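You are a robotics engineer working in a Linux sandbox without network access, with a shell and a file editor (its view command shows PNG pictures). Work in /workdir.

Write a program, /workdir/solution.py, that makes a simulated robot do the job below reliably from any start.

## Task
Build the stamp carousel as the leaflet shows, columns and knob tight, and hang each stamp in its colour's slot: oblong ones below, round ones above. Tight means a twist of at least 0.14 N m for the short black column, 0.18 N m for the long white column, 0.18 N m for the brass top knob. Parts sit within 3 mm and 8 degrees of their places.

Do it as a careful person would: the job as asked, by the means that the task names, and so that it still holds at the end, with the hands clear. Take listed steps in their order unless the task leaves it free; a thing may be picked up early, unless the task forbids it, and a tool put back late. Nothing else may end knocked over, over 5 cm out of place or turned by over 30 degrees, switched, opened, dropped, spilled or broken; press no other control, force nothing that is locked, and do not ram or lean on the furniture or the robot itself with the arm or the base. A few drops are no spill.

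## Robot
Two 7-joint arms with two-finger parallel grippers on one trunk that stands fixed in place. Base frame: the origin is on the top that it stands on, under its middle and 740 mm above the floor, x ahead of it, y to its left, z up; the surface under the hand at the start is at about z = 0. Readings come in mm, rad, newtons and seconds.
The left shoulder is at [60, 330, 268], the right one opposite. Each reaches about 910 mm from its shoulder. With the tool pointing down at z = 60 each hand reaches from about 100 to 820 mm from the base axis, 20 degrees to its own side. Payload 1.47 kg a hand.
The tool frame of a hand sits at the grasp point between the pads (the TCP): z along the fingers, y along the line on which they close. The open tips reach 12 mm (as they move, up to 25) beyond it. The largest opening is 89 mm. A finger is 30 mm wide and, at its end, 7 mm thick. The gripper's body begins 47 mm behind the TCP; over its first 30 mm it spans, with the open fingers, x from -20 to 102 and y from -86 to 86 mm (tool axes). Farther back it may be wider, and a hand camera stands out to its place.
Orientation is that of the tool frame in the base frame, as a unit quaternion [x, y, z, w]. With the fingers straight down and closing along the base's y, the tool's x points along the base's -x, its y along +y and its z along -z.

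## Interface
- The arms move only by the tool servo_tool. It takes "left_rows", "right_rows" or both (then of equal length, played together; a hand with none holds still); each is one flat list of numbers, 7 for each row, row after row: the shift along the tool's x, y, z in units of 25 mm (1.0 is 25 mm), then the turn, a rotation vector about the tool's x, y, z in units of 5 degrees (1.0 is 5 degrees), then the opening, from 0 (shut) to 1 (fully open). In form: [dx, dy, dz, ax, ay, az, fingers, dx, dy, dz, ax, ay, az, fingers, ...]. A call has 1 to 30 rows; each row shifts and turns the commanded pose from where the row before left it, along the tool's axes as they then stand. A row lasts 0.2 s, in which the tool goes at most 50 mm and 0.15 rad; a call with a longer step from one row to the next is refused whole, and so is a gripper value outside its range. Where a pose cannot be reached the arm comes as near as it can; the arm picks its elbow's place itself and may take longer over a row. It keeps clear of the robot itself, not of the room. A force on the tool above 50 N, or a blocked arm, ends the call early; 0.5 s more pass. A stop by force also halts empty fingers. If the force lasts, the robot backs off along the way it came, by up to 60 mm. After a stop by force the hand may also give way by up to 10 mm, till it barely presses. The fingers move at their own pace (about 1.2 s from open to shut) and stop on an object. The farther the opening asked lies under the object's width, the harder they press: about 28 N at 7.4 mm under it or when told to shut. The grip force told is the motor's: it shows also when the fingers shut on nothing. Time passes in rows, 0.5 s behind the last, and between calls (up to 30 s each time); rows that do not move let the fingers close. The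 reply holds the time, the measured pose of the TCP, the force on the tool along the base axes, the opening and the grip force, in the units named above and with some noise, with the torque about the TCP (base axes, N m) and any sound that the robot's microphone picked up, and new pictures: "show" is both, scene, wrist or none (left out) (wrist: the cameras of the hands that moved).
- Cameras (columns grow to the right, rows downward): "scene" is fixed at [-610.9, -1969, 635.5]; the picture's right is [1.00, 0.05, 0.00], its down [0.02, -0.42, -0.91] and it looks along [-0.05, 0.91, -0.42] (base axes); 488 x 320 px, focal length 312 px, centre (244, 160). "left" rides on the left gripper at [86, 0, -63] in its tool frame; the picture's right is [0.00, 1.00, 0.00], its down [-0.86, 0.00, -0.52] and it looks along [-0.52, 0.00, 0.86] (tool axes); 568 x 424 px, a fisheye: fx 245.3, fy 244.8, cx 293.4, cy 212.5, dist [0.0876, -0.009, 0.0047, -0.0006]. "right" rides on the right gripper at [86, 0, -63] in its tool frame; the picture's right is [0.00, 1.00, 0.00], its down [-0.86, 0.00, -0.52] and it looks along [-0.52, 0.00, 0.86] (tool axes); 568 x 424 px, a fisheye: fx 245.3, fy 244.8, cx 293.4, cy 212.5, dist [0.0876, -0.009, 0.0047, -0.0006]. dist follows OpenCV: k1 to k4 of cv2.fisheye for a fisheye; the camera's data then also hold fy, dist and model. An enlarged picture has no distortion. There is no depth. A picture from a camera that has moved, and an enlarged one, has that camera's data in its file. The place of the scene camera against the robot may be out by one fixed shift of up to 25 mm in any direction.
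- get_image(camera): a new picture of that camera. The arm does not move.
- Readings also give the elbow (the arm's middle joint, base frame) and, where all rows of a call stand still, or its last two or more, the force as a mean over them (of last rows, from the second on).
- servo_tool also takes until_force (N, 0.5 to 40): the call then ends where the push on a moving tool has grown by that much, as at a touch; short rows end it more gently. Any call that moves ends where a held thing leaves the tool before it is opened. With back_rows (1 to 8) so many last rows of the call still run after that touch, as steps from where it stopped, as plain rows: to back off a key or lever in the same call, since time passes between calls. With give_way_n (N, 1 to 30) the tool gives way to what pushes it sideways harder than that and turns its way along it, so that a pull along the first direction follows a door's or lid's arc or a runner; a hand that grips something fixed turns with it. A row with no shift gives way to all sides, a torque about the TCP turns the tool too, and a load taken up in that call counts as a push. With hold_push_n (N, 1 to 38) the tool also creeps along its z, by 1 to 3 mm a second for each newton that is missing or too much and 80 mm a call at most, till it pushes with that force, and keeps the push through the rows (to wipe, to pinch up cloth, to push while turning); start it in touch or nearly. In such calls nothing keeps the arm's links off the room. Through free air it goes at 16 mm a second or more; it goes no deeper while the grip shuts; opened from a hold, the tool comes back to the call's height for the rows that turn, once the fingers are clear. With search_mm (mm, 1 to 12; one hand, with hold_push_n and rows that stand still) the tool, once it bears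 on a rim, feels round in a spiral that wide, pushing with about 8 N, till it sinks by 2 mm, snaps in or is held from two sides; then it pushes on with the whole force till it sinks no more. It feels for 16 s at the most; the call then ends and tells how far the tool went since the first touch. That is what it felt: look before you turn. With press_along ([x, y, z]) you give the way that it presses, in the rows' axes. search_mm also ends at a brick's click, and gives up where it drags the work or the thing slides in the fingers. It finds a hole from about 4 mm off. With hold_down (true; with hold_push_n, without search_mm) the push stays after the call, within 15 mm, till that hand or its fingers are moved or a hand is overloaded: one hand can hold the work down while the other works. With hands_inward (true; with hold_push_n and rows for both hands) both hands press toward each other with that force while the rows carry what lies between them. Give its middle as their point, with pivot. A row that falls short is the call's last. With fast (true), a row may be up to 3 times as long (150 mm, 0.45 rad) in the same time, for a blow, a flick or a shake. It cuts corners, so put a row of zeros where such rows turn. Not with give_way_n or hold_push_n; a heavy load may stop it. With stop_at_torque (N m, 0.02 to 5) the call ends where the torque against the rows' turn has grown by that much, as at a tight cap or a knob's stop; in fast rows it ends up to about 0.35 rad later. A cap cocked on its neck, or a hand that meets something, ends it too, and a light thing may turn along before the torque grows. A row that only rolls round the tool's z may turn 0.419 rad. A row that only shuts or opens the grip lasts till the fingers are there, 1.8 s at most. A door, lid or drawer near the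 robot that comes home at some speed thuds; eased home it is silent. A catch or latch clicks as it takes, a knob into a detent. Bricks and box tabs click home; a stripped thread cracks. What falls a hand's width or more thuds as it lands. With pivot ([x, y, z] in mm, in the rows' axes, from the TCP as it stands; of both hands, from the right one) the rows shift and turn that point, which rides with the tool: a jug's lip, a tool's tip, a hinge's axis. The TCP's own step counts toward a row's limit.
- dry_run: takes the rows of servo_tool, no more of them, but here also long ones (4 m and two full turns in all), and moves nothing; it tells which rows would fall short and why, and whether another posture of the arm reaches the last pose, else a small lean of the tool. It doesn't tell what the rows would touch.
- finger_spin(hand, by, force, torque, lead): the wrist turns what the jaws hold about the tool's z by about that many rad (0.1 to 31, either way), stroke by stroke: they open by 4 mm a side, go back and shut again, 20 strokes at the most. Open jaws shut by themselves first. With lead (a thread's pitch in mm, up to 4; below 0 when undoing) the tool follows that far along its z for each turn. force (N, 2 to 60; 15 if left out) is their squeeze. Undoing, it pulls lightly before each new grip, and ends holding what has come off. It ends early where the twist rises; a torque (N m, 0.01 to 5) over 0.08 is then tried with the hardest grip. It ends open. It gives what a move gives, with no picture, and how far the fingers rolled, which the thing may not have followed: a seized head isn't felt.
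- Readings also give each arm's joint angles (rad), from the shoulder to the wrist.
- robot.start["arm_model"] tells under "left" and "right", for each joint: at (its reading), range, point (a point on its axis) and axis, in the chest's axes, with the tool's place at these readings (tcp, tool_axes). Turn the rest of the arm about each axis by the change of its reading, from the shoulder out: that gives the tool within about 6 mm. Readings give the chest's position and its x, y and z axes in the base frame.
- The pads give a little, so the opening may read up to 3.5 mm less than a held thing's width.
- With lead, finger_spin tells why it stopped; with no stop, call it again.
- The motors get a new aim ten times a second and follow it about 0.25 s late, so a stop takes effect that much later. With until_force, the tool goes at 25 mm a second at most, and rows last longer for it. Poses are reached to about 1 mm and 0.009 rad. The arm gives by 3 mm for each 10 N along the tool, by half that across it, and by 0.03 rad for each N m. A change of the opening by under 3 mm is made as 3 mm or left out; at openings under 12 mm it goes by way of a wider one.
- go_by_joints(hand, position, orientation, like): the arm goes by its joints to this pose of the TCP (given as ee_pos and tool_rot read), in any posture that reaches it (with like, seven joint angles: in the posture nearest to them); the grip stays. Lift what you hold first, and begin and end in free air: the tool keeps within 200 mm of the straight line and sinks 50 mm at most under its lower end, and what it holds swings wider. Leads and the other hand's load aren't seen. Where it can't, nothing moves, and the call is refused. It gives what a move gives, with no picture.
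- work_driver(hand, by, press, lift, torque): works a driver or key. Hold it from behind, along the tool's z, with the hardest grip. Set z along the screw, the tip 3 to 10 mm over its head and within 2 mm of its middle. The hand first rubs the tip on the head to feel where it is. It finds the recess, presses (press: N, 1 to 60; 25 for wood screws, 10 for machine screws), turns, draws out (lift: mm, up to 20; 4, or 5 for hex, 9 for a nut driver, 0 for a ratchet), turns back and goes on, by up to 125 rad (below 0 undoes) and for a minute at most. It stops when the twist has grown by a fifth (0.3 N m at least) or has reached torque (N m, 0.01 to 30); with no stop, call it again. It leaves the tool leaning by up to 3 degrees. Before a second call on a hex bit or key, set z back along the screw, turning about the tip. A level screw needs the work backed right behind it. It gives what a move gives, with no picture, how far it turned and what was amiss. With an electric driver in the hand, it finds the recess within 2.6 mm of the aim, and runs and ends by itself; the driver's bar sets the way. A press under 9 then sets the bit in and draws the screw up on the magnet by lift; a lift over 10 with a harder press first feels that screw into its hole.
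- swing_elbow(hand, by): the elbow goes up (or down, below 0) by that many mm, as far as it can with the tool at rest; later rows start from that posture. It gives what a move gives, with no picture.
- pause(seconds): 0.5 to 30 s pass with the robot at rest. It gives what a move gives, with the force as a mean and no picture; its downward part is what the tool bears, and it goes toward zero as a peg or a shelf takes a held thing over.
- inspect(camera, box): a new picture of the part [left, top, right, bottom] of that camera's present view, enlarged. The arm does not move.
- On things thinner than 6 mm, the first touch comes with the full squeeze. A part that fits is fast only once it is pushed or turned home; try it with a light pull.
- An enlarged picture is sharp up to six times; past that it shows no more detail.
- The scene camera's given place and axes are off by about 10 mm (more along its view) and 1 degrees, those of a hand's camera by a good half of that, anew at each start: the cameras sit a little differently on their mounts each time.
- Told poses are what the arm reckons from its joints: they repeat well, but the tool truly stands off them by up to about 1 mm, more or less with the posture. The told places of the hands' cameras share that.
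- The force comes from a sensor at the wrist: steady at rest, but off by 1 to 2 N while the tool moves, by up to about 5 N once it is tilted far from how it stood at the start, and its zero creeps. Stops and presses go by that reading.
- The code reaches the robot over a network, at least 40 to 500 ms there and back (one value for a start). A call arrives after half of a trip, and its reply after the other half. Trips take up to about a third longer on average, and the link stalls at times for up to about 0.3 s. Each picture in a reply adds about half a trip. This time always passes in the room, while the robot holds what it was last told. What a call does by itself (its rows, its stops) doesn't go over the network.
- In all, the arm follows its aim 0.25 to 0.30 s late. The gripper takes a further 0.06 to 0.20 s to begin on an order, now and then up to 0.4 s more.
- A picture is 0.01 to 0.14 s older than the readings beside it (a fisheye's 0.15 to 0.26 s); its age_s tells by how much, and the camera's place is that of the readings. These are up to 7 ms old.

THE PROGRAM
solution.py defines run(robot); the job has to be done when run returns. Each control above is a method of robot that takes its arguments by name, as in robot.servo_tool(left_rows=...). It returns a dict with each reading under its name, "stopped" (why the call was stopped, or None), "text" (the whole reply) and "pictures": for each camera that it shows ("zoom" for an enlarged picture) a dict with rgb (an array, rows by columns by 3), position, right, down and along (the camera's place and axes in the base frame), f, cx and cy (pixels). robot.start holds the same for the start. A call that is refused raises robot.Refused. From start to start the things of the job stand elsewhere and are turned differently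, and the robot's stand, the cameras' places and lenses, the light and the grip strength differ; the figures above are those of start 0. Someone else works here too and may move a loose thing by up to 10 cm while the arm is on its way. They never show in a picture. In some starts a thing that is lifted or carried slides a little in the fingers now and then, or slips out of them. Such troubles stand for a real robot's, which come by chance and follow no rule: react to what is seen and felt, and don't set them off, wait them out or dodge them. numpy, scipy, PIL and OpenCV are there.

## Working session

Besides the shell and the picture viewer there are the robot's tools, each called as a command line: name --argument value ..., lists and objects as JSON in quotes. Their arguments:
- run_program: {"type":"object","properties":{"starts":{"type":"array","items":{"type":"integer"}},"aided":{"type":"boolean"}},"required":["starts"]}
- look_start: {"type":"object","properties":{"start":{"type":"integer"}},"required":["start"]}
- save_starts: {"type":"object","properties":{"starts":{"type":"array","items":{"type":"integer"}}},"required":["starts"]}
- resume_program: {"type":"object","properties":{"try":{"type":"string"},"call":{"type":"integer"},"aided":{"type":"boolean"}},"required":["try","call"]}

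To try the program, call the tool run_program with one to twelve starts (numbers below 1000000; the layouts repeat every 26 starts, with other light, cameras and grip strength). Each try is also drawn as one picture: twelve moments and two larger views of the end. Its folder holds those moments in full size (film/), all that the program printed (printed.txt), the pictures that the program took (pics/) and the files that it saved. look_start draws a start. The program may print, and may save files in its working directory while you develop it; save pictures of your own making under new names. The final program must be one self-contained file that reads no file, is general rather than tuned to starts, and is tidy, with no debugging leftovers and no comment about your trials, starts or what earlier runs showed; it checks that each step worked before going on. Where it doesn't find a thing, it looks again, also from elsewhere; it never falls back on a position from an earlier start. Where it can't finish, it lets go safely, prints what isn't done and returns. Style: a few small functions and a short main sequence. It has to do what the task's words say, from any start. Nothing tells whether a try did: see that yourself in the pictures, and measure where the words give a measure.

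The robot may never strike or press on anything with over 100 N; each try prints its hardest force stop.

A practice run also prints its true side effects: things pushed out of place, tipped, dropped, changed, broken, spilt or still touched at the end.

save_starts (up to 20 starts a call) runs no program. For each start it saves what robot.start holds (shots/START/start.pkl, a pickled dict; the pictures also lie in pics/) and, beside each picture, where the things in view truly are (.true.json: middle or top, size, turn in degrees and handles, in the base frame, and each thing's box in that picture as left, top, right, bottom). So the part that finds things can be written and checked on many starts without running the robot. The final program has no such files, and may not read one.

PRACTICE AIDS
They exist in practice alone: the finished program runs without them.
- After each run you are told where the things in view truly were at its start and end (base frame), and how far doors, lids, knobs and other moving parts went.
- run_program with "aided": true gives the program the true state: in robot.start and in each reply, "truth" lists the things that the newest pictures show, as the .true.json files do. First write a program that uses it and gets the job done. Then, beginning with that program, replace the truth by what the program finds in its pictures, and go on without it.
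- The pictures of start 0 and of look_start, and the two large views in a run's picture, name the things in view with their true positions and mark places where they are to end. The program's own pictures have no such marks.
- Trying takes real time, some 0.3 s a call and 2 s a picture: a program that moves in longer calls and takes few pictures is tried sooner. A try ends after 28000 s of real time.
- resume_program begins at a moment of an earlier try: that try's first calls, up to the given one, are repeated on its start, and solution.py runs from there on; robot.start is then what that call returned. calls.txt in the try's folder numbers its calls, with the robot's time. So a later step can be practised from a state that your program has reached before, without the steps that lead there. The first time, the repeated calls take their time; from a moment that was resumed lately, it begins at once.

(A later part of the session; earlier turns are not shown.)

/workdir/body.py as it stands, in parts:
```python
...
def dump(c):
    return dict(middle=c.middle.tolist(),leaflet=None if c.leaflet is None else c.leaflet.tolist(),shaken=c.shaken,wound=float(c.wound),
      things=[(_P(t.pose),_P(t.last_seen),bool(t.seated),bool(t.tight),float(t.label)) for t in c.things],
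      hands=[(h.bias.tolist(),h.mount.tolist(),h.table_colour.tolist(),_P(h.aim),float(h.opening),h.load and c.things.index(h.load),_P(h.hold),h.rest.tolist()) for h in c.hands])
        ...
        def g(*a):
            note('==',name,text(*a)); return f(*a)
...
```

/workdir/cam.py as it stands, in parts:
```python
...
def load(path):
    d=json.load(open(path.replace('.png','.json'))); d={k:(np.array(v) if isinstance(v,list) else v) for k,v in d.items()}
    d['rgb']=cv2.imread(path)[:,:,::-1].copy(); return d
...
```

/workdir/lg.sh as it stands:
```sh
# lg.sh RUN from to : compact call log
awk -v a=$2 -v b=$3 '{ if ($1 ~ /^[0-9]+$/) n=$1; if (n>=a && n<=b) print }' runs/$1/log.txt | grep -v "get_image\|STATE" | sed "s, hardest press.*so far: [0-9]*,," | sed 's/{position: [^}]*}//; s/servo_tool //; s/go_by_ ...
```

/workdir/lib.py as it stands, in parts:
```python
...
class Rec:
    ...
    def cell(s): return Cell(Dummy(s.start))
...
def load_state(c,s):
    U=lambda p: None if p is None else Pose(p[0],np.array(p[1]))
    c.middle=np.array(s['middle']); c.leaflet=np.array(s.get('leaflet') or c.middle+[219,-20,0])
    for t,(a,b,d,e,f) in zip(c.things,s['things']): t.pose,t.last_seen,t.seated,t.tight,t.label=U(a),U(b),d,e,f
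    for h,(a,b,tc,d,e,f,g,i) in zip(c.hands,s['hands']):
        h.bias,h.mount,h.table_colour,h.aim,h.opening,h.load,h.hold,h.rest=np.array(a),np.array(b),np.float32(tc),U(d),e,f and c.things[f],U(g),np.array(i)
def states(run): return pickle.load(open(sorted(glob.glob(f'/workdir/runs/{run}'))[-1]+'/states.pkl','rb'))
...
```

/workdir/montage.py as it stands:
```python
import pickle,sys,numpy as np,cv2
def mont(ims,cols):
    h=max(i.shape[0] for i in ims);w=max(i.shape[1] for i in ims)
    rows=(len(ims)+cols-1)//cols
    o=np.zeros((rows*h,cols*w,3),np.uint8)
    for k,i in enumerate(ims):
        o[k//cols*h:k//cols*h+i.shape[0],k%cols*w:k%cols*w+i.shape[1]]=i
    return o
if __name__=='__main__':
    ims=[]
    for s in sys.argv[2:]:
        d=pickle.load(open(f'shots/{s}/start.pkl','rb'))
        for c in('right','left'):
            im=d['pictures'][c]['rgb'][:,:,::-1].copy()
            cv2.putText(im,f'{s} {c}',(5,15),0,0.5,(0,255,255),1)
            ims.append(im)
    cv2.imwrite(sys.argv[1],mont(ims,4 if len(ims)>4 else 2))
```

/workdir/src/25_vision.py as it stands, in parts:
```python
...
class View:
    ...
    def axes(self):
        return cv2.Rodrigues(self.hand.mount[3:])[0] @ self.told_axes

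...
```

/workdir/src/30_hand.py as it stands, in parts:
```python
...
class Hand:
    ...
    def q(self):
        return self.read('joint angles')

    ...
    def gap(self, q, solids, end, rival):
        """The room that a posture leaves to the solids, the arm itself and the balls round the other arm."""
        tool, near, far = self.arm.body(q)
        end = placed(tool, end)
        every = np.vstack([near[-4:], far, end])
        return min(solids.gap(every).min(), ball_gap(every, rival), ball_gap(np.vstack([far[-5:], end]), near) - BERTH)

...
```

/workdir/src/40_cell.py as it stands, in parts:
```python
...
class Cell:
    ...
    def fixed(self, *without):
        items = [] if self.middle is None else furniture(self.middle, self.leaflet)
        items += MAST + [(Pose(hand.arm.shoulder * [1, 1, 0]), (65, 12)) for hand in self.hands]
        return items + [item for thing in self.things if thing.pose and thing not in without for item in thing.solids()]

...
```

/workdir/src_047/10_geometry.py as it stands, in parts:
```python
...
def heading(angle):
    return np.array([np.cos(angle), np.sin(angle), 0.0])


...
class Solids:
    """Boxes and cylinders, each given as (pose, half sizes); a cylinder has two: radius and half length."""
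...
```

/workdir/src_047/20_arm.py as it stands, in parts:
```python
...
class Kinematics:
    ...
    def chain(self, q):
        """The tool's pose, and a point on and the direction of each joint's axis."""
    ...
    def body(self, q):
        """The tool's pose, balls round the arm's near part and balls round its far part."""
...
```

```bash
cd /workdir && W=230 sh lg.sh 051_start231 348 359; echo; W=230 sh lg.sh 051_start228 498 514; echo;  W=230 sh lg.sh 051_start232 164 194 | grep -v "Trying\|back_off"
```

```text
348 820.0 L {n:1,o:31} p[319.9,186.6,115.5] F[1.3,0.7,0.9] w30.8
# == check_seat teal oblong stamp
351 822.4 L {n:2,d:[0.0,0.0,-51.0],o:31} p[319.5,186.9,166.5] F[1.6,0.5,0.8] w30.8
# fit find_on_carousel teal oblong stamp q0.88 d[-1.   0.4 -0.5] w[0.  0.  1.1] at[319.4 184.9  45.5]
# == take blue oblong stamp right at [ 258.9 -158.3    0. ] open 40 hold axis [0.0, 0.0, -1.0] d -30
352 825.9 go L  p[198.5,545.5,355.9] F[1.5,0.7,0.3] w30.8 dq0.03 j[-0.97,-0.75,-0.02,2.3,-0.01,1.59,0.02]
353 827.0 R {n:1,o:40} p[198.2,-542.5,355.9] F[-0.1,0.2,-0.4] w39.6
354 833.7 go R  p[167.0,-502.4,493.5] F[-0.5,0.1,0.0] w39.6 dq3.05 j[-1.32,-0.63,-0.08,1.83,-2.81,-1.51,1.74]
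355 835.2 go R  p[272.4,-532.2,545.8] F[-1.7,-0.4,0.2] w45.1 dq1.19 j[-1.33,-0.7,0.0,1.89,-2.48,-1.15,1.51] stops so far:1, the hardest at 69 N stopped (right hand):the force on the tool passed its limit at 69 N (the readings are 
# !! Trying again:stopped (right hand):the force on the tool passed its limit at 69 N (the readings are from after the stop); the commanded pose is now the measured one.
# == back_off 
# == take blue oblong stamp right at [ 258.9 -158.3    0. ] open 40 hold axis [0.0, 0.0, -1.0] d -30
356 836.5 R {n:1,o:40} p[272.0,-530.8,545.1] F[-3.9,1.3,-1.2] w40.8 stops so far:1, the hardest at 69 N
357 839.9 go R  p[189.8,-350.5,575.3] F[-0.5,0.3,0.4] w40.4 dq0.02 j[-0.98,-1.0,-0.06,1.78,-2.67,-1.5,1.58] stops so far:1, the hardest at 69 N
REFUSED go ['right'] {'position':[456.6, -242.0, 632.3]} [-0.13, -0.78, -0.03, 2.35, -1.34, -0.36, -0.11] it found no way there; nothing moved
358 841.9 go R  p[351.6,-270.3,644.5] F[-1.0,1.4,1.2] w40.4 dq0.58 j[-0.05,-0.9,-0.08,1.97,-2.59,-0.66,1.21] stops so far:1, the hardest at 69 N
359 843.4 go R  p[456.7,-241.6,632.1] F[-0.8,0.5,0.2] w40.4 dq1.18 j[0.15,-0.74,-0.07,2.09,-2.51,-0.17,1.03] stops so far:1, the hardest at 69 N

500 1074.1 L {n:2,d:[-0.0,0.0,-39.5],o:46} p[318.1,111.8,244.4] F[0.1,-0.3,-0.6] w46.4
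# fit find_on_carousel small disc q0.59 d[ 0.  -0.1  0. ] w[ 0.   0.  -0.1] at[317.3 110.4 176. ]
# == take brass knob right at [192.7 -88.7   0. ] open 50 hold axis [0.0, -0.0, -1.0] d 54
501 1078.5 go L  p[198.0,545.6,356.2] F[0.4,-0.3,-0.5] w46.4 dq0.04 j[-0.96,-0.75,-0.02,2.3,-0.01,1.59,0.02]
502 1080.2 R {n:1,o:50} p[199.2,-543.3,356.1] F[-0.7,0.2,-0.7] w49.6
503 1082.8 go R  p[170.7,-497.8,378.9] F[-0.6,0.1,-0.4] w49.6 dq0.03 j[-0.95,-0.91,-0.02,2.31,-0.01,1.74,0.04]
504 1087.4 go R  p[207.4,-321.6,569.7] F[-0.6,-0.6,-1.1] w49.6 dq1.17 j[2.2,-1.14,0.19,1.9,-0.97,2.54,2.47] the right forearm leant on something, up to 59 N stopped (right hand):the arm was blocked; the commanded pose is now the m
# !! Trying again:stopped (right hand):the arm was blocked; the commanded pose is now the measured one.
# == back_off 
# == take brass knob right at [192.7 -88.7   0. ] open 50 hold axis [0.0, -0.0, -1.0] d 54
505 1088.3 R {n:1,o:50} p[207.3,-321.7,569.7] F[-0.3,-0.1,-1.0] w49.6
506 1091.4 go R  p[141.4,-94.0,369.2] F[-0.3,0.0,-1.3] w49.6 dq0.08 j[1.55,-0.82,0.14,2.39,-0.46,1.62,1.33]
507 1093.5 go R  p[192.8,-86.0,109.8] F[-0.6,0.5,-0.7] w49.6 dq0.03 j[1.05,-0.49,0.03,2.87,0.02,0.76,0.26]
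# fit check_target brass knob q0.75 d[1.  0.3 0. ] w[ 0. -0. -0.] at[193.7 -88.4   0. ]
510 1095.8 R {n:1,d:[0.9,0.5,-0.0],o:50} p[193.7,-86.5,109.9] F[-0.6,0.2,-0.6] w49.6
511 1099.4 R {uf:3,n:3,d:[0.0,0.0,74.0],o:50} p[194.2,-86.3,35.7] F[-0.6,0.0,-0.7] w49.6
# fit check_target brass knob q0.18 d[-0.3  0.6  0. ] w[ 0. -0. -0.] at[193.4 -87.8   0. ]
# search brass knob LOST 
# !! Trying again:the brass knob is not where it was.
# == back_off 
514 1101.9 R {n:2,d:[0.0,-0.0,-40.0],o:50} p[193.7,-86.2,76.0] F[-0.7,0.4,-0.6] w49.6
# == locate brass knob

# fit check_target large disc q0.75 d[-0.3 -0.6  0. ] w[ 0.   0.  -0.1] at[150.9 167.4   0. ]
166 418.6 L {n:1,d:[0.1,-0.7,0.0],o:43} p[172.0,161.0,106.2] F[0.4,-0.5,0.0] w42.8
167 422.4 L {uf:3,n:3,d:[-0.0,-0.0,75.6],o:43} p[154.0,167.4,33.6] F[0.2,-0.2,0.1] w42.8
# fit check_target large disc q0.70 d[-0.3  0.2  0. ] w[0.  0.  0.1] at[150.7 167.5   0. ]
170 425.7 L {n:1,o:0} p[154.1,167.2,33.9] F[0.2,-0.9,0.8] w31.5
171 427.2 L {n:4,d:[21.9,-0.0,-82.1],o:0} p[153.1,167.4,117.9] F[0.3,-0.2,-2.3] w31.5
# == seat large disc left
172 430.3 go L  p[158.5,146.5,136.9] F[0.2,-0.3,-2.3] w31.5 dq5.17 j[0.46,-0.78,0.42,2.89,0.5,1.24,-2.6] the left forearm leant on something, up to 47 N stopped (left hand):the arm was blocked (forearm on something outside); the c
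173 431.6 L {n:2,d:[-0.0,0.0,-40.0],o:0} p[168.9,147.3,175.9] F[0.3,-0.5,-2.4] w31.5
# == seat large disc left
174 434.2 go L  p[173.3,143.0,180.6] F[0.2,-0.5,-2.5] w31.5 dq5.09 j[0.39,-0.82,0.39,2.78,0.46,1.37,-2.5] the left forearm leant on something, up to 56 N stopped (left hand):the arm was blocked (forearm on something outside); the 
175 435.4 L {n:2,d:[0.0,-0.0,-40.0],o:0} p[183.5,144.7,219.0] F[0.3,-0.3,-2.6] w31.5
# == seat large disc left
176 438.2 go L  p[190.8,137.2,225.9] F[0.3,-0.1,-2.4] w31.5 dq4.90 j[0.33,-0.83,0.34,2.66,0.44,1.46,-2.31] the left forearm leant on something, up to 53 N stopped (left hand):the arm was blocked (forearm on something outside); the
177 439.5 L {n:2,d:[0.0,-0.0,-40.0],o:0} p[200.2,139.9,265.2] F[0.5,-0.3,-2.4] w31.5
# == seat large disc left
178 442.4 go L  p[212.7,130.6,270.3] F[0.2,-0.3,-2.4] w31.5 dq4.59 j[0.32,-0.81,0.27,2.55,0.42,1.5,-2.0] the left forearm leant on something, up to 57 N stopped (left hand):the arm was blocked (forearm on something outside); the c
179 443.7 L {n:2,d:[0.0,0.0,-40.0],o:0} p[220.6,136.7,309.5] F[0.5,-0.3,-2.5] w31.5
# == seat large disc left
180 446.6 go L  p[233.2,128.1,309.9] F[0.4,-0.5,-2.1] w31.5 dq4.31 j[0.29,-0.79,0.24,2.44,0.4,1.53,-1.72] the left forearm leant on something, up to 56 N stopped (left hand):the arm was blocked (forearm on something outside); the 
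181 447.8 L {n:2,d:[0.0,0.0,-40.0],o:0} p[238.7,135.9,348.3] F[0.3,-0.4,-2.3] w31.5
# == seat large disc left
182 450.0 go L  p[257.1,124.0,344.0] F[0.4,-0.2,-2.0] w31.5 dq3.91 j[0.36,-0.76,0.17,2.36,0.35,1.49,-1.32] the left forearm leant on something, up to 37 N stopped (left hand):the arm was blocked (forearm on something outside); the
# == seat large disc left
183 451.5 go L  p[259.1,122.2,343.8] F[0.2,-0.2,-2.2] w31.5 dq3.86 j[0.36,-0.76,0.17,2.36,0.35,1.48,-1.27] the left forearm leant on something, up to 20 N stopped (left hand):the arm was blocked (forearm on something outside); the
# == seat large disc left
184 453.1 go L  p[260.4,120.7,342.9] F[0.2,-0.2,-2.2] w31.5 dq3.80 j[0.36,-0.76,0.18,2.37,0.35,1.46,-1.22] the left forearm leant on something, up to 22 N stopped (left hand):the arm was blocked (forearm on something outside); the
# == seat large disc left
185 454.7 go L  p[264.0,119.1,343.7] F[0.2,-0.2,-2.2] w31.5 dq3.74 j[0.37,-0.76,0.18,2.37,0.34,1.45,-1.15] the left forearm leant on something, up to 49 N stopped (left hand):the arm was blocked (forearm on something outside); the
# == seat large disc left
186 456.2 go L  p[265.0,117.0,342.1] F[0.3,-0.1,-2.1] w31.5 dq3.69 j[0.37,-0.76,0.18,2.37,0.34,1.43,-1.1] the left forearm leant on something, up to 23 N stopped (left hand):the arm was blocked (forearm on something outside); the 
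# == seat large disc left
187 457.8 go L  p[267.8,114.9,342.1] F[0.3,-0.1,-2.1] w31.5 dq3.62 j[0.38,-0.76,0.19,2.37,0.33,1.42,-1.03] the left forearm leant on something, up to 42 N stopped (left hand):the arm was blocked (forearm on something outside); the
# == seat large disc left
188 459.3 go L  p[270.2,112.0,341.7] F[0.3,-0.2,-2.1] w31.5 dq3.55 j[0.38,-0.75,0.19,2.37,0.32,1.4,-0.96] the left forearm leant on something, up to 22 N stopped (left hand):the arm was blocked (forearm on something outside); the 
# == seat large disc left
189 461.7 go L  p[274.4,110.4,341.7] F[0.3,-0.1,-2.2] w31.5 dq3.51 j[0.32,-0.76,0.24,2.37,0.35,1.39,-0.92] the left forearm leant on something, up to 51 N stopped (left hand):the arm was blocked (forearm on something outside); the
# == seat large disc left
190 466.8 go L  p[317.9,-89.9,169.9] F[0.1,-0.2,-1.7] w31.5 dq0.03 j[1.06,0.29,0.03,1.81,-0.17,1.25,2.59]
# fit check_hold large disc q0.76 d[ 0.9 -0.3 -0.4] w[ 0.   0.1 -0.2] at[318.1 -85.8 136.7]
193 470.2 L {n:1,d:[-0.8,0.3,0.4],o:0} p[317.6,-90.8,169.2] F[0.1,-0.2,-1.6] w31.5
194 474.9 L {uf:2.5,n:19,d:[-14.2,0.0,53.1],o:0} p[318.4,-89.7,119.9] F[0.3,-0.6,-1.6] w31.5 TOUCH19
```

```bash
cd /workdir && cat > t81.py <<'E'
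from lib import *
import glob
rows=[]
for d in sorted(glob.glob('runs/03[2-9]*')+glob.glob('runs/04*')+glob.glob('runs/05*')):
    try: rec=pickle.load(open(d+'/rec.pkl','rb'))
    except Exception: continue
    n=0;prev=rec[0][2]
    for name,k,r in rec[1:]:
        n+=not isinstance(r,str)
        if name=='go_by_joints' and 'like' in k:
            h=k['hand']; o='left' if h=='right' else 'right'
            rows.append(dict(run=d[5:],n=n,h=h,a=np.array(prev[h+'_joint angles']),like=np.array(k['like']),o=np.array(prev[o+'_joint angles']),pos=np.array(k['position']),quat=k['orientation'],got=None if isinstance(r,str) else np.array(r[h+'_joint angles']),text=r if isinstance(r,str) else r['text'],stopped=None if isinstance(r,str) else r['stopped'],dt=None if isinstance(r,str) else r['t']-prev['t'],model=rec[0][2]['arm_model'],chest=rec[0][2]['chest position']))
        if not isinstance(r,str) and 'left_ee_pos' in r: prev=r
pickle.dump(rows,open('v/go.pkl','wb')); print(len(rows))
f=lambda v:' '.join('%5.2f'%x for x in v)
for r in rows:
    if r['got'] is None or (np.abs(r['got']-r['like']).max()>0.45 and 'start232' not in r['run']):
        print(r['run'][:3]+r['run'][9:],r['n'],r['h'][0],f(r['a']),'>',f(r['like']),'|','REF '+r['text'][:12] if r['got'] is None else f(r['got']),'STOP' if r['stopped'] else '')
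E
python3 t81.py
```

```text
9438
03234 242 l  0.42 -0.53 -0.72  3.09 -1.52  0.13  1.07 >  0.07 -0.67  0.00  3.09  0.79  0.56 -1.54 | REF it found no  
03234 243 l  0.23 -0.60 -0.35  3.09 -0.36  0.35 -0.23 >  0.07 -0.67  0.00  3.09  0.79  0.56 -1.54 | REF it found no  
04143 93 l -0.07 -0.01 -0.02  2.42 -0.00  0.73  2.14 >  0.94 -0.01  0.00  2.41  1.44  0.43  1.24 |  0.46 -0.02  0.48  2.41  1.44  0.43  1.24 
04144 161 l  0.67 -0.72 -0.02  2.93  0.15  1.15 -2.61 >  1.39 -0.66  0.00  2.98 -0.32  0.68  1.14 | REF it found no  
04148 263 r -0.92 -0.81  0.42  2.83  0.26  1.35  2.85 >  0.81  0.10  0.00  2.16  0.32  0.78 -1.26 | -0.85 -0.77  0.45  2.79  0.24  1.32  2.75 STOP
04252 533 r  0.39 -0.02  0.07  2.29  0.01  0.87 -0.01 >  0.93  0.27  0.00  1.63  0.00  1.23  1.23 |  0.41  0.05  0.16  2.14  0.00  0.95  0.26 STOP
04256 556 r  0.50 -0.13  0.06  2.41  0.02  0.86 -0.02 >  0.93 -0.11  0.00  2.10 -0.00  1.15  2.46 |  0.63 -0.12  0.01  2.34 -0.00  0.92  0.50 STOP
04256 718 r  0.53 -0.52  0.01  2.74  0.01  0.92 -0.01 >  1.13 -0.12  0.00  2.11 -0.00  1.16 -2.06 |  0.76 -0.39 -0.01  2.54 -0.01  0.99 -0.67 STOP
04257 48 r  0.79 -1.20  0.00  2.30  0.00  2.04 -0.40 >  1.34  0.18  0.00  2.30 -0.00  0.66 -2.36 |  0.97 -0.47  0.09  2.29  0.04  1.34 -1.47 STOP
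04257 593 l  0.72 -0.47  0.02  2.18 -0.18  1.74 -0.45 >  0.33 -0.73  0.00  2.82  0.15  1.50 -2.85 | REF it found no  
04257 666 r  0.17 -1.20  0.00  2.30  0.00  2.04  2.30 >  1.16 -1.78  0.99  2.57  0.45  1.17  2.97 | REF it found no  
04257 667 r  0.17 -1.20  0.00  2.30  0.00  2.04  2.30 >  0.66 -1.49  0.50  2.43  0.22  1.60  2.63 |  1.14 -1.25  0.43  2.44 -0.09  1.57  3.05 
04257 668 r  1.14 -1.25  0.43  2.44 -0.09  1.57  3.05 >  1.16 -1.78  0.99  2.57  0.45  1.17  2.97 |  1.22 -0.52  1.37  2.16  2.48 -1.23  0.98 
04257 732 r  1.21 -0.38  0.05  2.23 -0.22  1.22 -1.80 >  1.53 -0.16  0.00  2.61 -0.32  0.25 -2.68 |  1.22 -0.37  0.05  2.25 -0.23  1.19 -1.84 STOP
04257 748 r  1.46 -0.23  0.01  2.68 -0.21  0.24 -2.84 >  1.20 -0.45  0.00  2.36 -0.06  1.00 -1.83 |  1.27 -0.36  0.04  2.51 -0.10  0.65 -2.30 STOP
04275 143 l  1.69 -0.27 -0.95  2.35 -0.19  1.22 -2.92 >  0.31 -1.20  0.00  2.30  0.00  2.04 -0.47 | REF it found no  
04275 348 l  1.00  1.11  0.93  0.78 -0.80  1.50 -0.81 >  0.75 -0.33 -0.19  2.47 -0.15  0.92  2.25 | REF it found no  
04683 599 l  0.56 -0.55  0.00  2.42  0.11  1.23 -1.27 >  1.20 -0.03  0.00  2.64 -0.01 -0.08  0.01 | REF it found no  
04685 338 r  1.38 -0.58  0.04  2.76 -0.13  1.41  2.85 >  1.10  0.39  0.00  1.69  0.13  1.51 -2.89 | REF it found no  
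04685 338 r  1.38 -0.58  0.04  2.76 -0.13  1.41  2.85 >  1.24 -0.09  0.02  2.22 -0.00  1.46 -0.02 | REF it found no  
04686 151 l  0.83 -0.68 -0.02  2.94  0.06  1.13 -2.90 >  0.41 -0.51  0.00  2.87 -0.33  0.88  2.04 | REF it found no  
04789 710 l  0.29 -1.09 -0.01  2.29 -0.06  1.82  0.08 >  1.57 -1.42 -0.01  2.27 -0.11  2.05  0.16 | -2.08 -1.31  0.03  2.12 -0.02  2.58  2.85 
04887 710 l  0.51  0.46  0.50  1.76  0.71  0.73  0.57 >  0.31  0.48  1.00  2.16  1.63 -0.46 -1.69 | REF it found no  
04887 711 l  0.38  0.48  0.79  1.96  1.14  0.12 -0.54 >  0.31  0.48  1.00  2.16  1.63 -0.46 -1.69 | REF it found no  
04887 737 l -0.25 -0.48  0.01  2.35  0.55  1.20 -0.11 >  0.50 -0.21  0.00  2.41  1.10  0.81 -0.24 |  0.16 -0.02  0.08  2.54  1.61  1.19 -0.93 
04993 381 r -0.10 -0.58 -0.01  2.26  0.56  1.31 -0.03 >  0.73 -0.03  0.00  2.23  1.15  0.65 -0.13 |  0.53  0.05  0.03  2.38  1.76  0.93 -0.82 
04993 443 l  0.08 -0.38 -0.01  2.26  0.56  1.12 -0.06 >  0.73 -0.02  0.00  2.22  1.14  0.65 -0.12 |  0.44  0.02  0.15  2.36  1.66  0.86 -0.71 
04993 452 l -0.59 -0.75 -0.01  2.30 -0.00  1.59  0.00 >  0.59 -0.09  0.00  2.33  1.54  0.85 -0.52 |  0.72  0.14 -0.29  2.44  1.93  1.33 -1.02 
051209 440 r  0.48 -0.71  0.02  2.86  0.02  0.99  1.65 >  1.11 -0.12  0.00  2.38 -0.00  0.88 -2.82 |  0.81 -0.40  0.01  2.61  0.00  0.93 -0.65 STOP
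051222 405 r  0.67 -0.88 -0.35  2.90 -0.54  1.52  2.64 >  1.09  0.25  0.00  1.68  0.13  1.66 -2.89 | REF it found no  
051225 284 r  1.29  0.29  0.05  2.00 -0.02  0.85  0.27 >  1.08  0.24  0.03  1.53 -0.00  1.37  0.96 | REF it found no  
051225 284 r  1.29  0.29  0.05  2.00 -0.02  0.85  0.27 >  1.19  0.27  0.04  1.77 -0.01  1.11  0.62 | REF it found no  
051225 284 r  1.29  0.29  0.05  2.00 -0.02  0.85  0.27 >  1.24  0.28  0.05  1.88 -0.01  0.98  0.45 | REF it found no  
051225 404 r  0.26 -0.77  0.21  2.19  0.23  1.44 -1.94 > -0.56 -1.49  0.27  2.26  0.52  1.81 -1.97 |  0.68 -1.17  0.20  2.31 -0.20  1.61 -1.01 
051225 587 r  0.12  0.06  1.09  1.61 -0.41  1.68  0.79 >  0.65 -0.01  0.00  2.42  0.00  0.73  0.00 |  0.10 -0.01  0.56  2.43  0.01  0.72 -0.01 
051226 5 r  0.55 -0.75  0.01  2.30  0.01  1.59 -0.01 > -0.46 -1.18 -0.17  2.02  0.05  1.74 -0.79 | -1.97 -1.00 -0.04  1.92  0.71  2.24 -1.79 
051226 62 r  1.05 -0.76  0.01  2.30  0.01  1.59  2.34 > -0.87 -1.68  0.23  2.40 -0.22  1.37 -0.16 |  1.26 -0.97  0.23  2.19 -1.07  2.72  1.14 
051226 63 r  1.26 -0.97  0.23  2.19 -1.07  2.72  1.14 > -1.00 -0.75  0.00  2.30  0.00  1.59  0.00 | -0.00 -0.88  0.14  2.26 -0.47  2.06  0.49 STOP
051226 138 r  0.67 -0.32  0.23  1.53  0.19  1.25  0.16 >  0.43 -0.88  0.27  1.33  0.41  1.34  0.45 |  1.16 -0.71  0.34  1.33 -0.38  1.33  0.89 
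051226 289 r  0.05 -0.40  0.42  1.82  0.01  1.52 -1.28 > -0.38 -1.13  0.10  2.19  0.25  1.59 -1.04 | -0.69 -0.65  0.20  1.79 -2.78 -1.54  1.92 
051226 534 l -0.34  0.35 -0.01  1.92  0.01  0.86 -0.01 >  0.13 -0.51 -0.01  2.20  0.01  1.45 -1.09 | -0.30  0.10  0.09  1.99 -0.00  1.01 -0.29 STOP
051226 636 r  0.86 -0.80  0.04  2.89 -0.25  1.44  2.59 >  1.12  0.37  0.00  1.47 -0.23  1.71  2.64 |  0.95 -0.41  0.02  2.42 -0.25  1.53  2.61 STOP
051226 796 r  0.16 -0.56  0.01  1.83  0.24  1.69  0.58 > -0.82 -1.38  0.01  2.04  0.48  2.12  0.08 | REF it found no  
051226 796 r  0.16 -0.56  0.01  1.83  0.24  1.69  0.58 > -0.33 -0.97  0.01  1.94  0.36  1.90  0.33 | REF it found no  
051226 799 r -0.34 -0.97  0.01  1.94  0.36  1.90  0.32 > -0.82 -1.38  0.01  2.04  0.48  2.12  0.08 |  0.64 -1.24  0.15  2.09 -0.13  1.86  1.21 
051226 800 r  0.64 -1.24  0.15  2.09 -0.13  1.86  1.21 > -1.00 -0.75  0.00  2.30  0.00  1.59  0.00 | -0.19 -0.99  0.06  2.20 -0.07  1.72  0.59 STOP
051226 802 r -0.36 -1.01  0.15  2.22 -0.10  1.74  0.38 > -1.00 -1.15  0.00  2.30  0.00  1.99  0.00 | -0.47 -1.05  0.16  2.23 -0.09  1.79  0.29 STOP
051228 129 r -0.98 -0.76 -0.01  2.30 -0.01  1.59  0.01 > -0.78 -1.12 -0.11  2.06 -0.01  1.72  1.59 | -1.02 -0.61 -0.11  1.67 -2.98 -1.64 -1.77 
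051228 504 r -0.95 -0.91 -0.02  2.31 -0.01  1.74  0.04 >  1.03 -1.30 -0.02  2.03 -0.49  1.75  1.79 |  2.20 -1.14  0.19  1.90 -0.97  2.54  2.47 STOP
051229 393 l  0.69 -0.42  0.01  2.08 -0.09  1.72 -0.20 >  0.05 -0.91  0.00  2.93  0.35  1.45 -2.39 | REF it found no  
051231 354 r -0.98 -0.76 -0.01  2.30 -0.01  1.59  0.01 > -0.82 -1.18 -0.15  2.23  0.01  1.53 -0.99 | -1.32 -0.63 -0.08  1.83 -2.81 -1.51  1.74 
051231 355 r -1.32 -0.63 -0.08  1.83 -2.81 -1.51  1.74 > -0.73 -0.84 -0.04  2.22 -1.41  0.04  0.42 | -1.33 -0.69  0.01  1.89 -2.48 -1.15  1.51 STOP
051231 357 r -0.98 -1.00 -0.06  1.78 -2.67 -1.50  1.58 > -0.13 -0.78 -0.03  2.35 -1.34 -0.36 -0.11 | REF it found no  
051231 358 r -0.98 -1.00 -0.06  1.78 -2.67 -1.50  1.58 > -0.56 -0.89 -0.04  2.06 -2.01 -0.93  0.73 | -0.05 -0.90 -0.08  1.97 -2.59 -0.66  1.21 
051231 359 r -0.05 -0.90 -0.08  1.97 -2.59 -0.66  1.21 > -0.13 -0.78 -0.03  2.35 -1.34 -0.36 -0.11 |  0.15 -0.74 -0.07  2.09 -2.51 -0.17  1.03 
```

```bash
cd /workdir && cat > t82.py <<'E'
from lib import *
rows=pickle.load(open('v/go.pkl','rb')); K={}
out=[]
for r in rows:
    key=r['run'],r['h']
    if key not in K: K[key]=Kinematics(r['model'][r['h']],np.array(r['chest']))
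    k=K[key]
    def rad(q):
        tool,pts,ax=k.chain(q); w=pts[4]-k.shoulder; return w@heading(k.axes[0,2]*q[0]), np.hypot(*w[:2])
    if r['stopped'] and 'arm was blocked' not in r['stopped'] and 'limit' not in r['stopped']: continue
    bad='REF' if r['got'] is None else 'wild' if np.abs(r['got']-r['like']).max()>0.45 and not r['stopped'] else 'stop' if r['stopped'] else 'ok'
    out.append((*rad(r['like']),bad,r))
for lo,hi in zip([0,40,60,80,100,120,140,160,180,200,250],[40,60,80,100,120,140,160,180,200,250,900]):
    s=[o[2] for o in out if lo<=o[1]<hi]; print(lo,hi,{b:s.count(b) for b in set(s)})
f=lambda v:' '.join('%5.2f'%x for x in v)
for o in sorted(out,key=lambda o:o[1]):
    if o[2]=='wild' or (o[2]=='REF' and o[1]<200): r=o[3]; print('%4.0f %4.0f'%o[:2],o[2],r['run'],r['n'],f(r['like']))
E
python3 t82.py
```

```text
0 40 {'REF': 2, 'stop': 1, 'ok': 300}
40 60 {'wild': 3, 'ok': 14}
60 80 {'wild': 1, 'stop': 1, 'ok': 15}
80 100 {'wild': 2, 'stop': 1, 'ok': 22}
100 120 {'stop': 1, 'ok': 42}
120 140 {'REF': 1, 'wild': 1, 'stop': 1, 'ok': 167}
140 160 {'REF': 3, 'wild': 3, 'ok': 195}
160 180 {'REF': 3, 'wild': 2, 'stop': 2, 'ok': 1771}
180 200 {'REF': 1, 'ok': 543}
200 250 {'ok': 1003}
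250 900 {'REF': 11, 'wild': 7, 'stop': 16, 'ok': 5291}
  16   16 REF 042_start75 143  0.31 -1.20  0.00  2.30  0.00  2.04 -0.47
  25   25 REF 051_start226 796 -0.33 -0.97  0.01  1.94  0.36  1.90  0.33
  17   41 wild 051_start226 289 -0.38 -1.13  0.10  2.19  0.25  1.59 -1.04
 -11   46 wild 051_start228 129 -0.78 -1.12 -0.11  2.06 -0.01  1.72  1.59
   5   56 wild 051_start231 354 -0.82 -1.18 -0.15  2.23  0.01  1.53 -0.99
 -77   77 wild 047_start89 710  1.57 -1.42 -0.01  2.27 -0.11  2.05  0.16
 -49   82 wild 051_start226 5 -0.46 -1.18 -0.17  2.02  0.05  1.74 -0.79
  91   92 wild 051_start231 358 -0.56 -0.89 -0.04  2.06 -2.01 -0.93  0.73
-130  130 REF 051_start226 796 -0.82 -1.38  0.01  2.04  0.48  2.12  0.08
-130  130 wild 051_start226 799 -0.82 -1.38  0.01  2.04  0.48  2.12  0.08
 142  142 REF 051_start229 393  0.05 -0.91  0.00  2.93  0.35  1.45 -2.39
 144  144 REF 032_start34 242  0.07 -0.67  0.00  3.09  0.79  0.56 -1.54
 144  144 REF 032_start34 243  0.07 -0.67  0.00  3.09  0.79  0.56 -1.54
-107  145 wild 051_start225 404 -0.56 -1.49  0.27  2.26  0.52  1.81 -1.97
-129  150 wild 051_start226 62 -0.87 -1.68  0.23  2.40 -0.22  1.37 -0.16
-124  159 wild 051_start226 138  0.43 -0.88  0.27  1.33  0.41  1.34  0.45
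 165  165 REF 041_start44 161  1.39 -0.66  0.00  2.98 -0.32  0.68  1.14
 -58  170 wild 042_start57 667  0.66 -1.49  0.50  2.43  0.22  1.60  2.63
 174  174 REF 051_start231 357 -0.13 -0.78 -0.03  2.35 -1.34 -0.36 -0.11
 174  174 wild 051_start231 359 -0.13 -0.78 -0.03  2.35 -1.34 -0.36 -0.11
 179  179 REF 042_start57 593  0.33 -0.73  0.00  2.82  0.15  1.50 -2.85
 199  199 REF 046_start86 151  0.41 -0.51  0.00  2.87 -0.33  0.88  2.04
 -80  267 wild 042_start57 668  1.16 -1.78  0.99  2.57  0.45  1.17  2.97
 312  312 wild 048_start87 737  0.50 -0.21  0.00  2.41  1.10  0.81 -0.24
 336  336 wild 051_start225 587  0.65 -0.01  0.00  2.42  0.00  0.73  0.00
 337  337 wild 041_start43 93  0.94 -0.01  0.00  2.41  1.44  0.43  1.24
 342  342 wild 049_start93 452  0.59 -0.09  0.00  2.33  1.54  0.85 -0.52
 367  367 wild 049_start93 381  0.73 -0.03  0.00  2.23  1.15  0.65 -0.13
 368  368 wild 049_start93 443  0.73 -0.02  0.00  2.22  1.14  0.65 -0.12
```

```bash
cd /workdir && cat t46.py; grep -n "def states\|def load_state" -A8 lib.py; cat > t83.py <<'E'
from lib import *
run='051_start232'; r=Rec(run); S=states(run); c=r.cell(); load_state(c,S[171]); h=c.hands[0]
wall=Solids(c.fixed()[2:3]); print(c.middle)
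n=0
for name,k,rep in r.rec[1:]:
    if isinstance(rep,str): continue
    n+=1
    if 160<=n<=190 and 'left_ee_pos' in rep:
        q=np.array(rep['left_joint angles']); _,near,far=h.arm.body(q); g=wall.gap(np.vstack([near,far]))
        s=''
        if name=='go_by_joints' and k['hand']=='left':
            s=' path '+' '.join('%.0f'%wall.gap(np.vstack(h.arm.body(p)[1:])).min() for p in np.linspace(q0,k['like'],11))+'  like '+str(np.round(k['like'],2).tolist())
        print(n,name[:5],q.round(2).tolist(),'gap %.0f ball %d'%(g.min(),g.argmin()),s); q0=q
E
python3 t83.py
```

```text
from lib import *
import re
for d in sorted(glob.glob('runs/0[34]*')):
    if not os.path.exists(d+'/states.pkl'): continue
    rec=pickle.load(open(d+'/rec.pkl','rb')); S=[v for k,v in states(d[5:]).items() if isinstance(k,int)]
    if not S or 'arm_model' not in rec[0][2]: continue
    c=Cell(Dummy(rec[0][2])); c.middle=np.array(S[0]['middle']); n=0; lo=[]; F=furniture(c.middle,None)
    for name,args,rep in rec[1:]:
        if isinstance(rep,str): continue
        n+=1
        if 'left_ee_pos' not in rep: continue
        c.reply=rep
        for h in c.hands:
            if h.name+'_rows' in args or args.get('hand')==h.name:
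                tool,near,far=h.arm.body(h.q); b=np.vstack([near[8:],far]); g=np.array([Solids([f]).gap(b) for f in F[1:4]+MAST[:1]]); k,j=np.unravel_index(g.argmin(),g.shape)
                if 'leant' in rep['text']: print(d[5:],n,'LEANT',round(g.min()),k,j,h.q.round(2).tolist(),re.findall(r'the \w+ \w+ leant.*? N',rep['text']))
                else: lo.append((round(g.min()),int(k),int(j),n))
    print(d[5:],sorted(lo)[:2])
91:def load_state(c,s):
92-    U=lambda p: None if p is None else Pose(p[0],np.array(p[1]))
93-    c.middle=np.array(s['middle']); c.leaflet=np.array(s.get('leaflet') or c.middle+[219,-20,0])
94-    for t,(a,b,d,e,f) in zip(c.things,s['things']): t.pose,t.last_seen,t.seated,t.tight,t.label=U(a),U(b),d,e,f
95-    for h,(a,b,tc,d,e,f,g,i) in zip(c.hands,s['hands']):
96-        h.bias,h.mount,h.table_colour,h.aim,h.opening,h.load,h.hold,h.rest=np.array(a),np.array(b),np.float32(tc),U(d),e,f and c.things[f],U(g),np.array(i)
97:def states(run): return pickle.load(open(sorted(glob.glob(f'/workdir/runs/{run}'))[-1]+'/states.pkl','rb'))
98-def surveyed(run):
99-    r=Rec(run); c=r.cell(); S=states(run); n=min(k for k in S if isinstance(k,int)); load_state(c,S[n]); poses=[t.pose for t in c.things]
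100-    for t in c.things[1:]: t.pose=None
101-    vs=[r.view(c,k) for k in range(len(r.shots)) if r.shots[k][4]<=n]
102-    for t,p in zip(c.things,poses): t.pose=p
103-    return r,c,vs
104-def fits(run):
105-    "yields (caller, thing, before, after, q, view) for the close fits of a run"
[318.1 -86.5   0. ]
160 go_by [-0.1, -0.75, -0.0, 2.3, 0.0, 1.59, 0.0] gap 43 ball 15 
161 go_by [-0.1, -0.75, -0.0, 2.3, 0.0, 1.59, 0.0] gap 43 ball 15 
162 servo [-0.1, -0.75, -0.0, 2.3, 0.0, 1.59, 0.0] gap 43 ball 15 
163 go_by [0.39, -0.66, 0.48, 2.91, 0.45, 1.13, -2.92] gap 22 ball 15  path 43 38 33 29 27 24 23 22 23 23 24  like [0.38, -0.67, 0.5, 2.91, 0.47, 1.13, -2.93]
164 pause [0.39, -0.66, 0.48, 2.9, 0.45, 1.13, -2.92] gap 22 ball 15 
166 servo [0.4, -0.66, 0.48, 2.91, 0.46, 1.13, -2.92] gap 22 ball 15 
167 servo [0.45, -0.42, 0.56, 3.03, 0.57, 0.78, -2.93] gap 56 ball 15 
168 pause [0.45, -0.42, 0.56, 3.03, 0.57, 0.78, -2.93] gap 56 ball 15 
170 servo [0.45, -0.42, 0.56, 3.03, 0.57, 0.78, -2.93] gap 56 ball 15 
171 servo [0.46, -0.78, 0.45, 2.94, 0.47, 1.23, -2.89] gap -0 ball 15 
172 go_by [0.46, -0.78, 0.42, 2.89, 0.5, 1.24, -2.6] gap -4 ball 15  path -0 3 10 21 36 55 76 98 101 101 101  like [1.09, 0.25, 0.0, 1.7, -0.15, 1.41, 2.57]
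173 servo [0.43, -0.81, 0.36, 2.79, 0.43, 1.36, -2.59] gap -9 ball 15 
174 go_by [0.39, -0.82, 0.39, 2.78, 0.46, 1.37, -2.5] gap -2 ball 15  path -9 -6 2 15 31 52 76 101 101 101 101  like [1.09, 0.3, 0.0, 1.81, -0.16, 1.26, 2.59]
175 servo [0.37, -0.82, 0.33, 2.67, 0.4, 1.47, -2.49] gap -5 ball 15 
176 go_by [0.33, -0.83, 0.34, 2.66, 0.44, 1.46, -2.31] gap -0 ball 15  path -5 -4 2 13 29 49 72 99 101 101 101  like [1.09, 0.3, 0.0, 1.81, -0.16, 1.26, 2.59]
177 servo [0.32, -0.8, 0.29, 2.55, 0.39, 1.56, -2.3] gap -1 ball 15 
178 go_by [0.32, -0.81, 0.27, 2.55, 0.42, 1.5, -2.0] gap -2 ball 15  path -1 -2 3 12 27 47 70 98 101 101 101  like [1.09, 0.3, 0.0, 1.81, -0.16, 1.26, 2.59]
179 servo [0.31, -0.78, 0.23, 2.43, 0.38, 1.6, -1.99] gap -3 ball 15 
180 go_by [0.29, -0.79, 0.24, 2.44, 0.4, 1.53, -1.72] gap -0 ball 15  path -3 -4 1 11 26 46 70 97 101 101 101  like [1.09, 0.3, 0.0, 1.81, -0.16, 1.26, 2.59]
181 servo [0.29, -0.76, 0.2, 2.32, 0.37, 1.62, -1.72] gap -1 ball 15 
182 go_by [0.36, -0.76, 0.17, 2.36, 0.35, 1.49, -1.32] gap -12 ball 15  path -1 -2 2 11 26 45 69 97 101 101 101  like [1.09, 0.3, 0.0, 1.81, -0.16, 1.26, 2.59]
183 go_by [0.36, -0.76, 0.17, 2.36, 0.35, 1.48, -1.27] gap -12 ball 15  path -12 -10 -3 9 25 46 71 98 101 101 101  like [1.09, 0.3, 0.0, 1.81, -0.16, 1.26, 2.59]
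184 go_by [0.36, -0.76, 0.18, 2.37, 0.35, 1.46, -1.22] gap -12 ball 15  path -12 -10 -3 9 25 46 71 98 101 101 101  like [1.09, 0.3, 0.0, 1.81, -0.16, 1.26, 2.59]
185 go_by [0.37, -0.76, 0.18, 2.37, 0.34, 1.45, -1.15] gap -12 ball 15  path -12 -10 -3 9 25 46 71 98 101 101 101  like [1.09, 0.3, 0.0, 1.81, -0.16, 1.26, 2.59]
186 go_by [0.37, -0.76, 0.18, 2.37, 0.34, 1.43, -1.1] gap -12 ball 15  path -12 -10 -3 9 26 47 71 99 101 101 101  like [1.09, 0.3, 0.0, 1.81, -0.16, 1.26, 2.59]
187 go_by [0.38, -0.76, 0.19, 2.37, 0.33, 1.42, -1.03] gap -12 ball 15  path -12 -10 -2 10 26 47 71 99 101 101 101  like [1.09, 0.3, 0.0, 1.81, -0.16, 1.26, 2.59]
188 go_by [0.38, -0.75, 0.19, 2.37, 0.32, 1.4, -0.96] gap -12 ball 15  path -12 -9 -2 10 27 48 72 99 101 101 101  like [1.09, 0.3, 0.0, 1.81, -0.16, 1.26, 2.59]
189 go_by [0.32, -0.76, 0.24, 2.37, 0.35, 1.39, -0.92] gap -2 ball 15  path -12 -9 -1 11 28 48 73 100 101 101 101  like [1.09, 0.3, 0.0, 1.81, -0.16, 1.26, 2.59]
190 go_by [1.06, 0.29, 0.03, 1.81, -0.17, 1.25, 2.59] gap 101 ball 0  path -2 -2 3 14 29 48 72 99 101 101 101  like [1.09, 0.3, 0.0, 1.81, -0.16, 1.26, 2.59]
```

```bash
cd /workdir && ls runs/051_start232 runs/051_start232/film | head -40; grep -n "^17[0-9] \|^18[0-9] " runs/051_start232/log.txt | grep -o "^[0-9]*:[0-9]* [0-9.]*\|leant.*N " | paste -sd' ' | cut -c1-900; python3 -c "
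import cv2
a=cv2.imread('runs/051_start232/pics/000_scene.png'); print(a.shape); cv2.imwrite('v/a.png',cv2.resize(a,None,fx=2.6,fy=2.6,interpolation=cv2.INTER_CUBIC))"; cat runs/051_start232/pics/000_scene.json | head -c 600
```

```text
runs/051_start232:
calls.txt
film
film.png
log.txt
pics
printed.txt
rec.pkl
solution.py
states.pkl

runs/051_start232/film:
00_0s.png
01_37s.png
02_74s.png
03_140s.png
04_258s.png
05_402s.png
06_496s.png
07_729s.png
08_1002s.png
09_1258s.png
10_1470s.png
11_1636s.png
184:170 425.7 185:171 427.2 188:172 430.3 leant on something, up to 47 N hardest press of base, trunk or arm so far: 46 N  191:173 431.6 194:174 434.2 leant on something, up to 56 N hardest press of base, trunk or arm so far: 55 N  197:175 435.4 200:176 438.2 leant on something, up to 53 N hardest press of base, trunk or arm so far: 55 N  203:177 439.5 206:178 442.4 leant on something, up to 57 N hardest press of base, trunk or arm so far: 57 N  209:179 443.7 212:180 446.6 leant on something, up to 56 N hardest press of base, trunk or arm so far: 57 N  215:181 447.8 218:182 450.0 leant on something, up to 37 N hardest press of base, trunk or arm so far: 57 N  223:183 451.5 leant on something, up to 20 N hardest press of base, trunk or arm so far: 57 N  228:184 453.1 leant on something, up to 22 N hardest press of base, trunk or arm so far: 57 N  233:185 454.7 leant on something, up to 49
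(320, 488, 3)
{"position": [-887.9, -2152.7, 554.5], "right": [0.9883, -0.1526, 0.0], "down": [-0.0615, -0.3983, -0.9152], "along": [0.1397, 0.9045, -0.403], "f": 357.3, "cx": 244.0, "cy": 160.0, "age_s": 0.024}
```

View /workdir/runs/051_start232/film/06_496s.png

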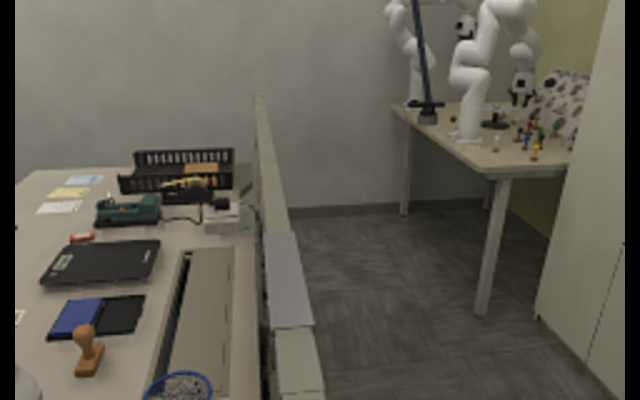

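View /workdir/v/a.png

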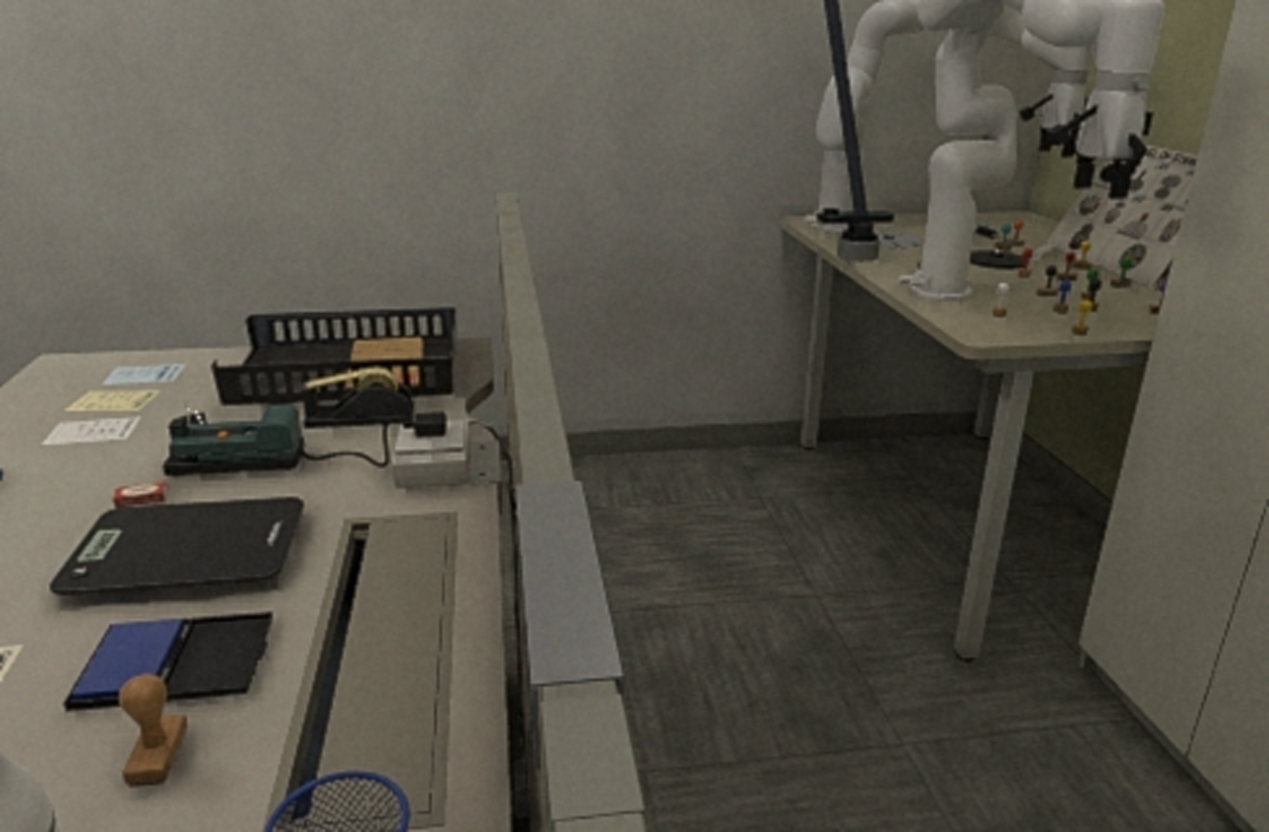

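```bash
cd /workdir && head -5 runs/051_start232/calls.txt; sed -n 188,191p runs/051_start232/calls.txt | cut -c1-200; cat > t84.py <<'E'
from lib import *
rows=pickle.load(open('v/go.pkl','rb'))
R=[r for r in rows if r['got'] is not None and not r['stopped'] and np.abs(r['got']-r['like']).max()<.45 and r['run']>'043']
d=np.array([np.abs(r['got']-r['a']) for r in R]); t=np.array([r['dt'] for r in R]); m=d.max(1)
print(len(R))
for lo in np.arange(0,6,.4):
    for nm,sel in (('roll',d.argmax(1)==6),('other',d.argmax(1)!=6)):
        s=(m>=lo)&(m<lo+.4)&sel
        if s.sum(): print('%.1f'%lo,nm,s.sum(),np.percentile(t[s],[0,10,50,90,99,100]),end='   ')
    print()
E
python3 t84.py
```

```text
1 2.1 s go_by_joints
2 3.4 s pause
3 3.6 s get_image
4 5.8 s go_by_joints
5 7.1 s pause
188 459.3 s go_by_joints
189 461.7 s go_by_joints
190 466.8 s go_by_joints
191 468.0 s pause
4824
0.0 roll 25 [1.  1.1 1.3 2.  3.1 3.4]   0.0 other 215 [0.9 1.1 1.4 2.6 5.  7.4]   
0.4 roll 200 [1.3 1.5 1.8 2.8 4.6 5.9]   0.4 other 778 [ 1.2  1.5  1.9  2.9  5.5 31.4]   
0.8 roll 413 [ 1.7  1.9  2.2  3.   5.  32.4]   0.8 other 750 [ 1.7  1.9  2.3  3.1  7.7 32.3]   
1.2 roll 1231 [2.1 2.5 2.9 3.4 4.7 7.7]   1.2 other 152 [2.2 2.3 2.5 3.3 6.9 8.1]   
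1.6 roll 187 [2.6 2.8 3.1 4.1 6.1 6.4]   1.6 other 22 [2.6 2.7 3.  3.6 4.4 4.6]   
2.0 roll 370 [ 3.1  3.4  3.7  7.5 30.1 34.2]   2.0 other 6 [3.1 3.1 3.3 3.6 3.8 3.8]   
2.4 roll 143 [ 3.5  3.7  4.   4.5  8.2 14.3]   2.4 other 1 [4.5 4.5 4.5 4.5 4.5 4.5]   
2.8 roll 161 [3.9 4.1 4.5 5.3 6.4 8.4]   
3.2 roll 19 [4.5 4.5 4.9 5.2 5.9 6. ]   
3.6 roll 66 [5.  5.3 5.9 6.7 7.2 7.2]   
4.0 roll 26 [5.4 5.5 5.8 6.2 6.5 6.5]   
4.4 roll 29 [ 5.8  6.   6.5  8.7  9.8 10.1]   
4.8 roll 17 [6.2 6.5 6.7 6.8 7.1 7.2]   
5.2 roll 13 [6.7 6.7 6.9 7.1 7.1 7.1]   
```

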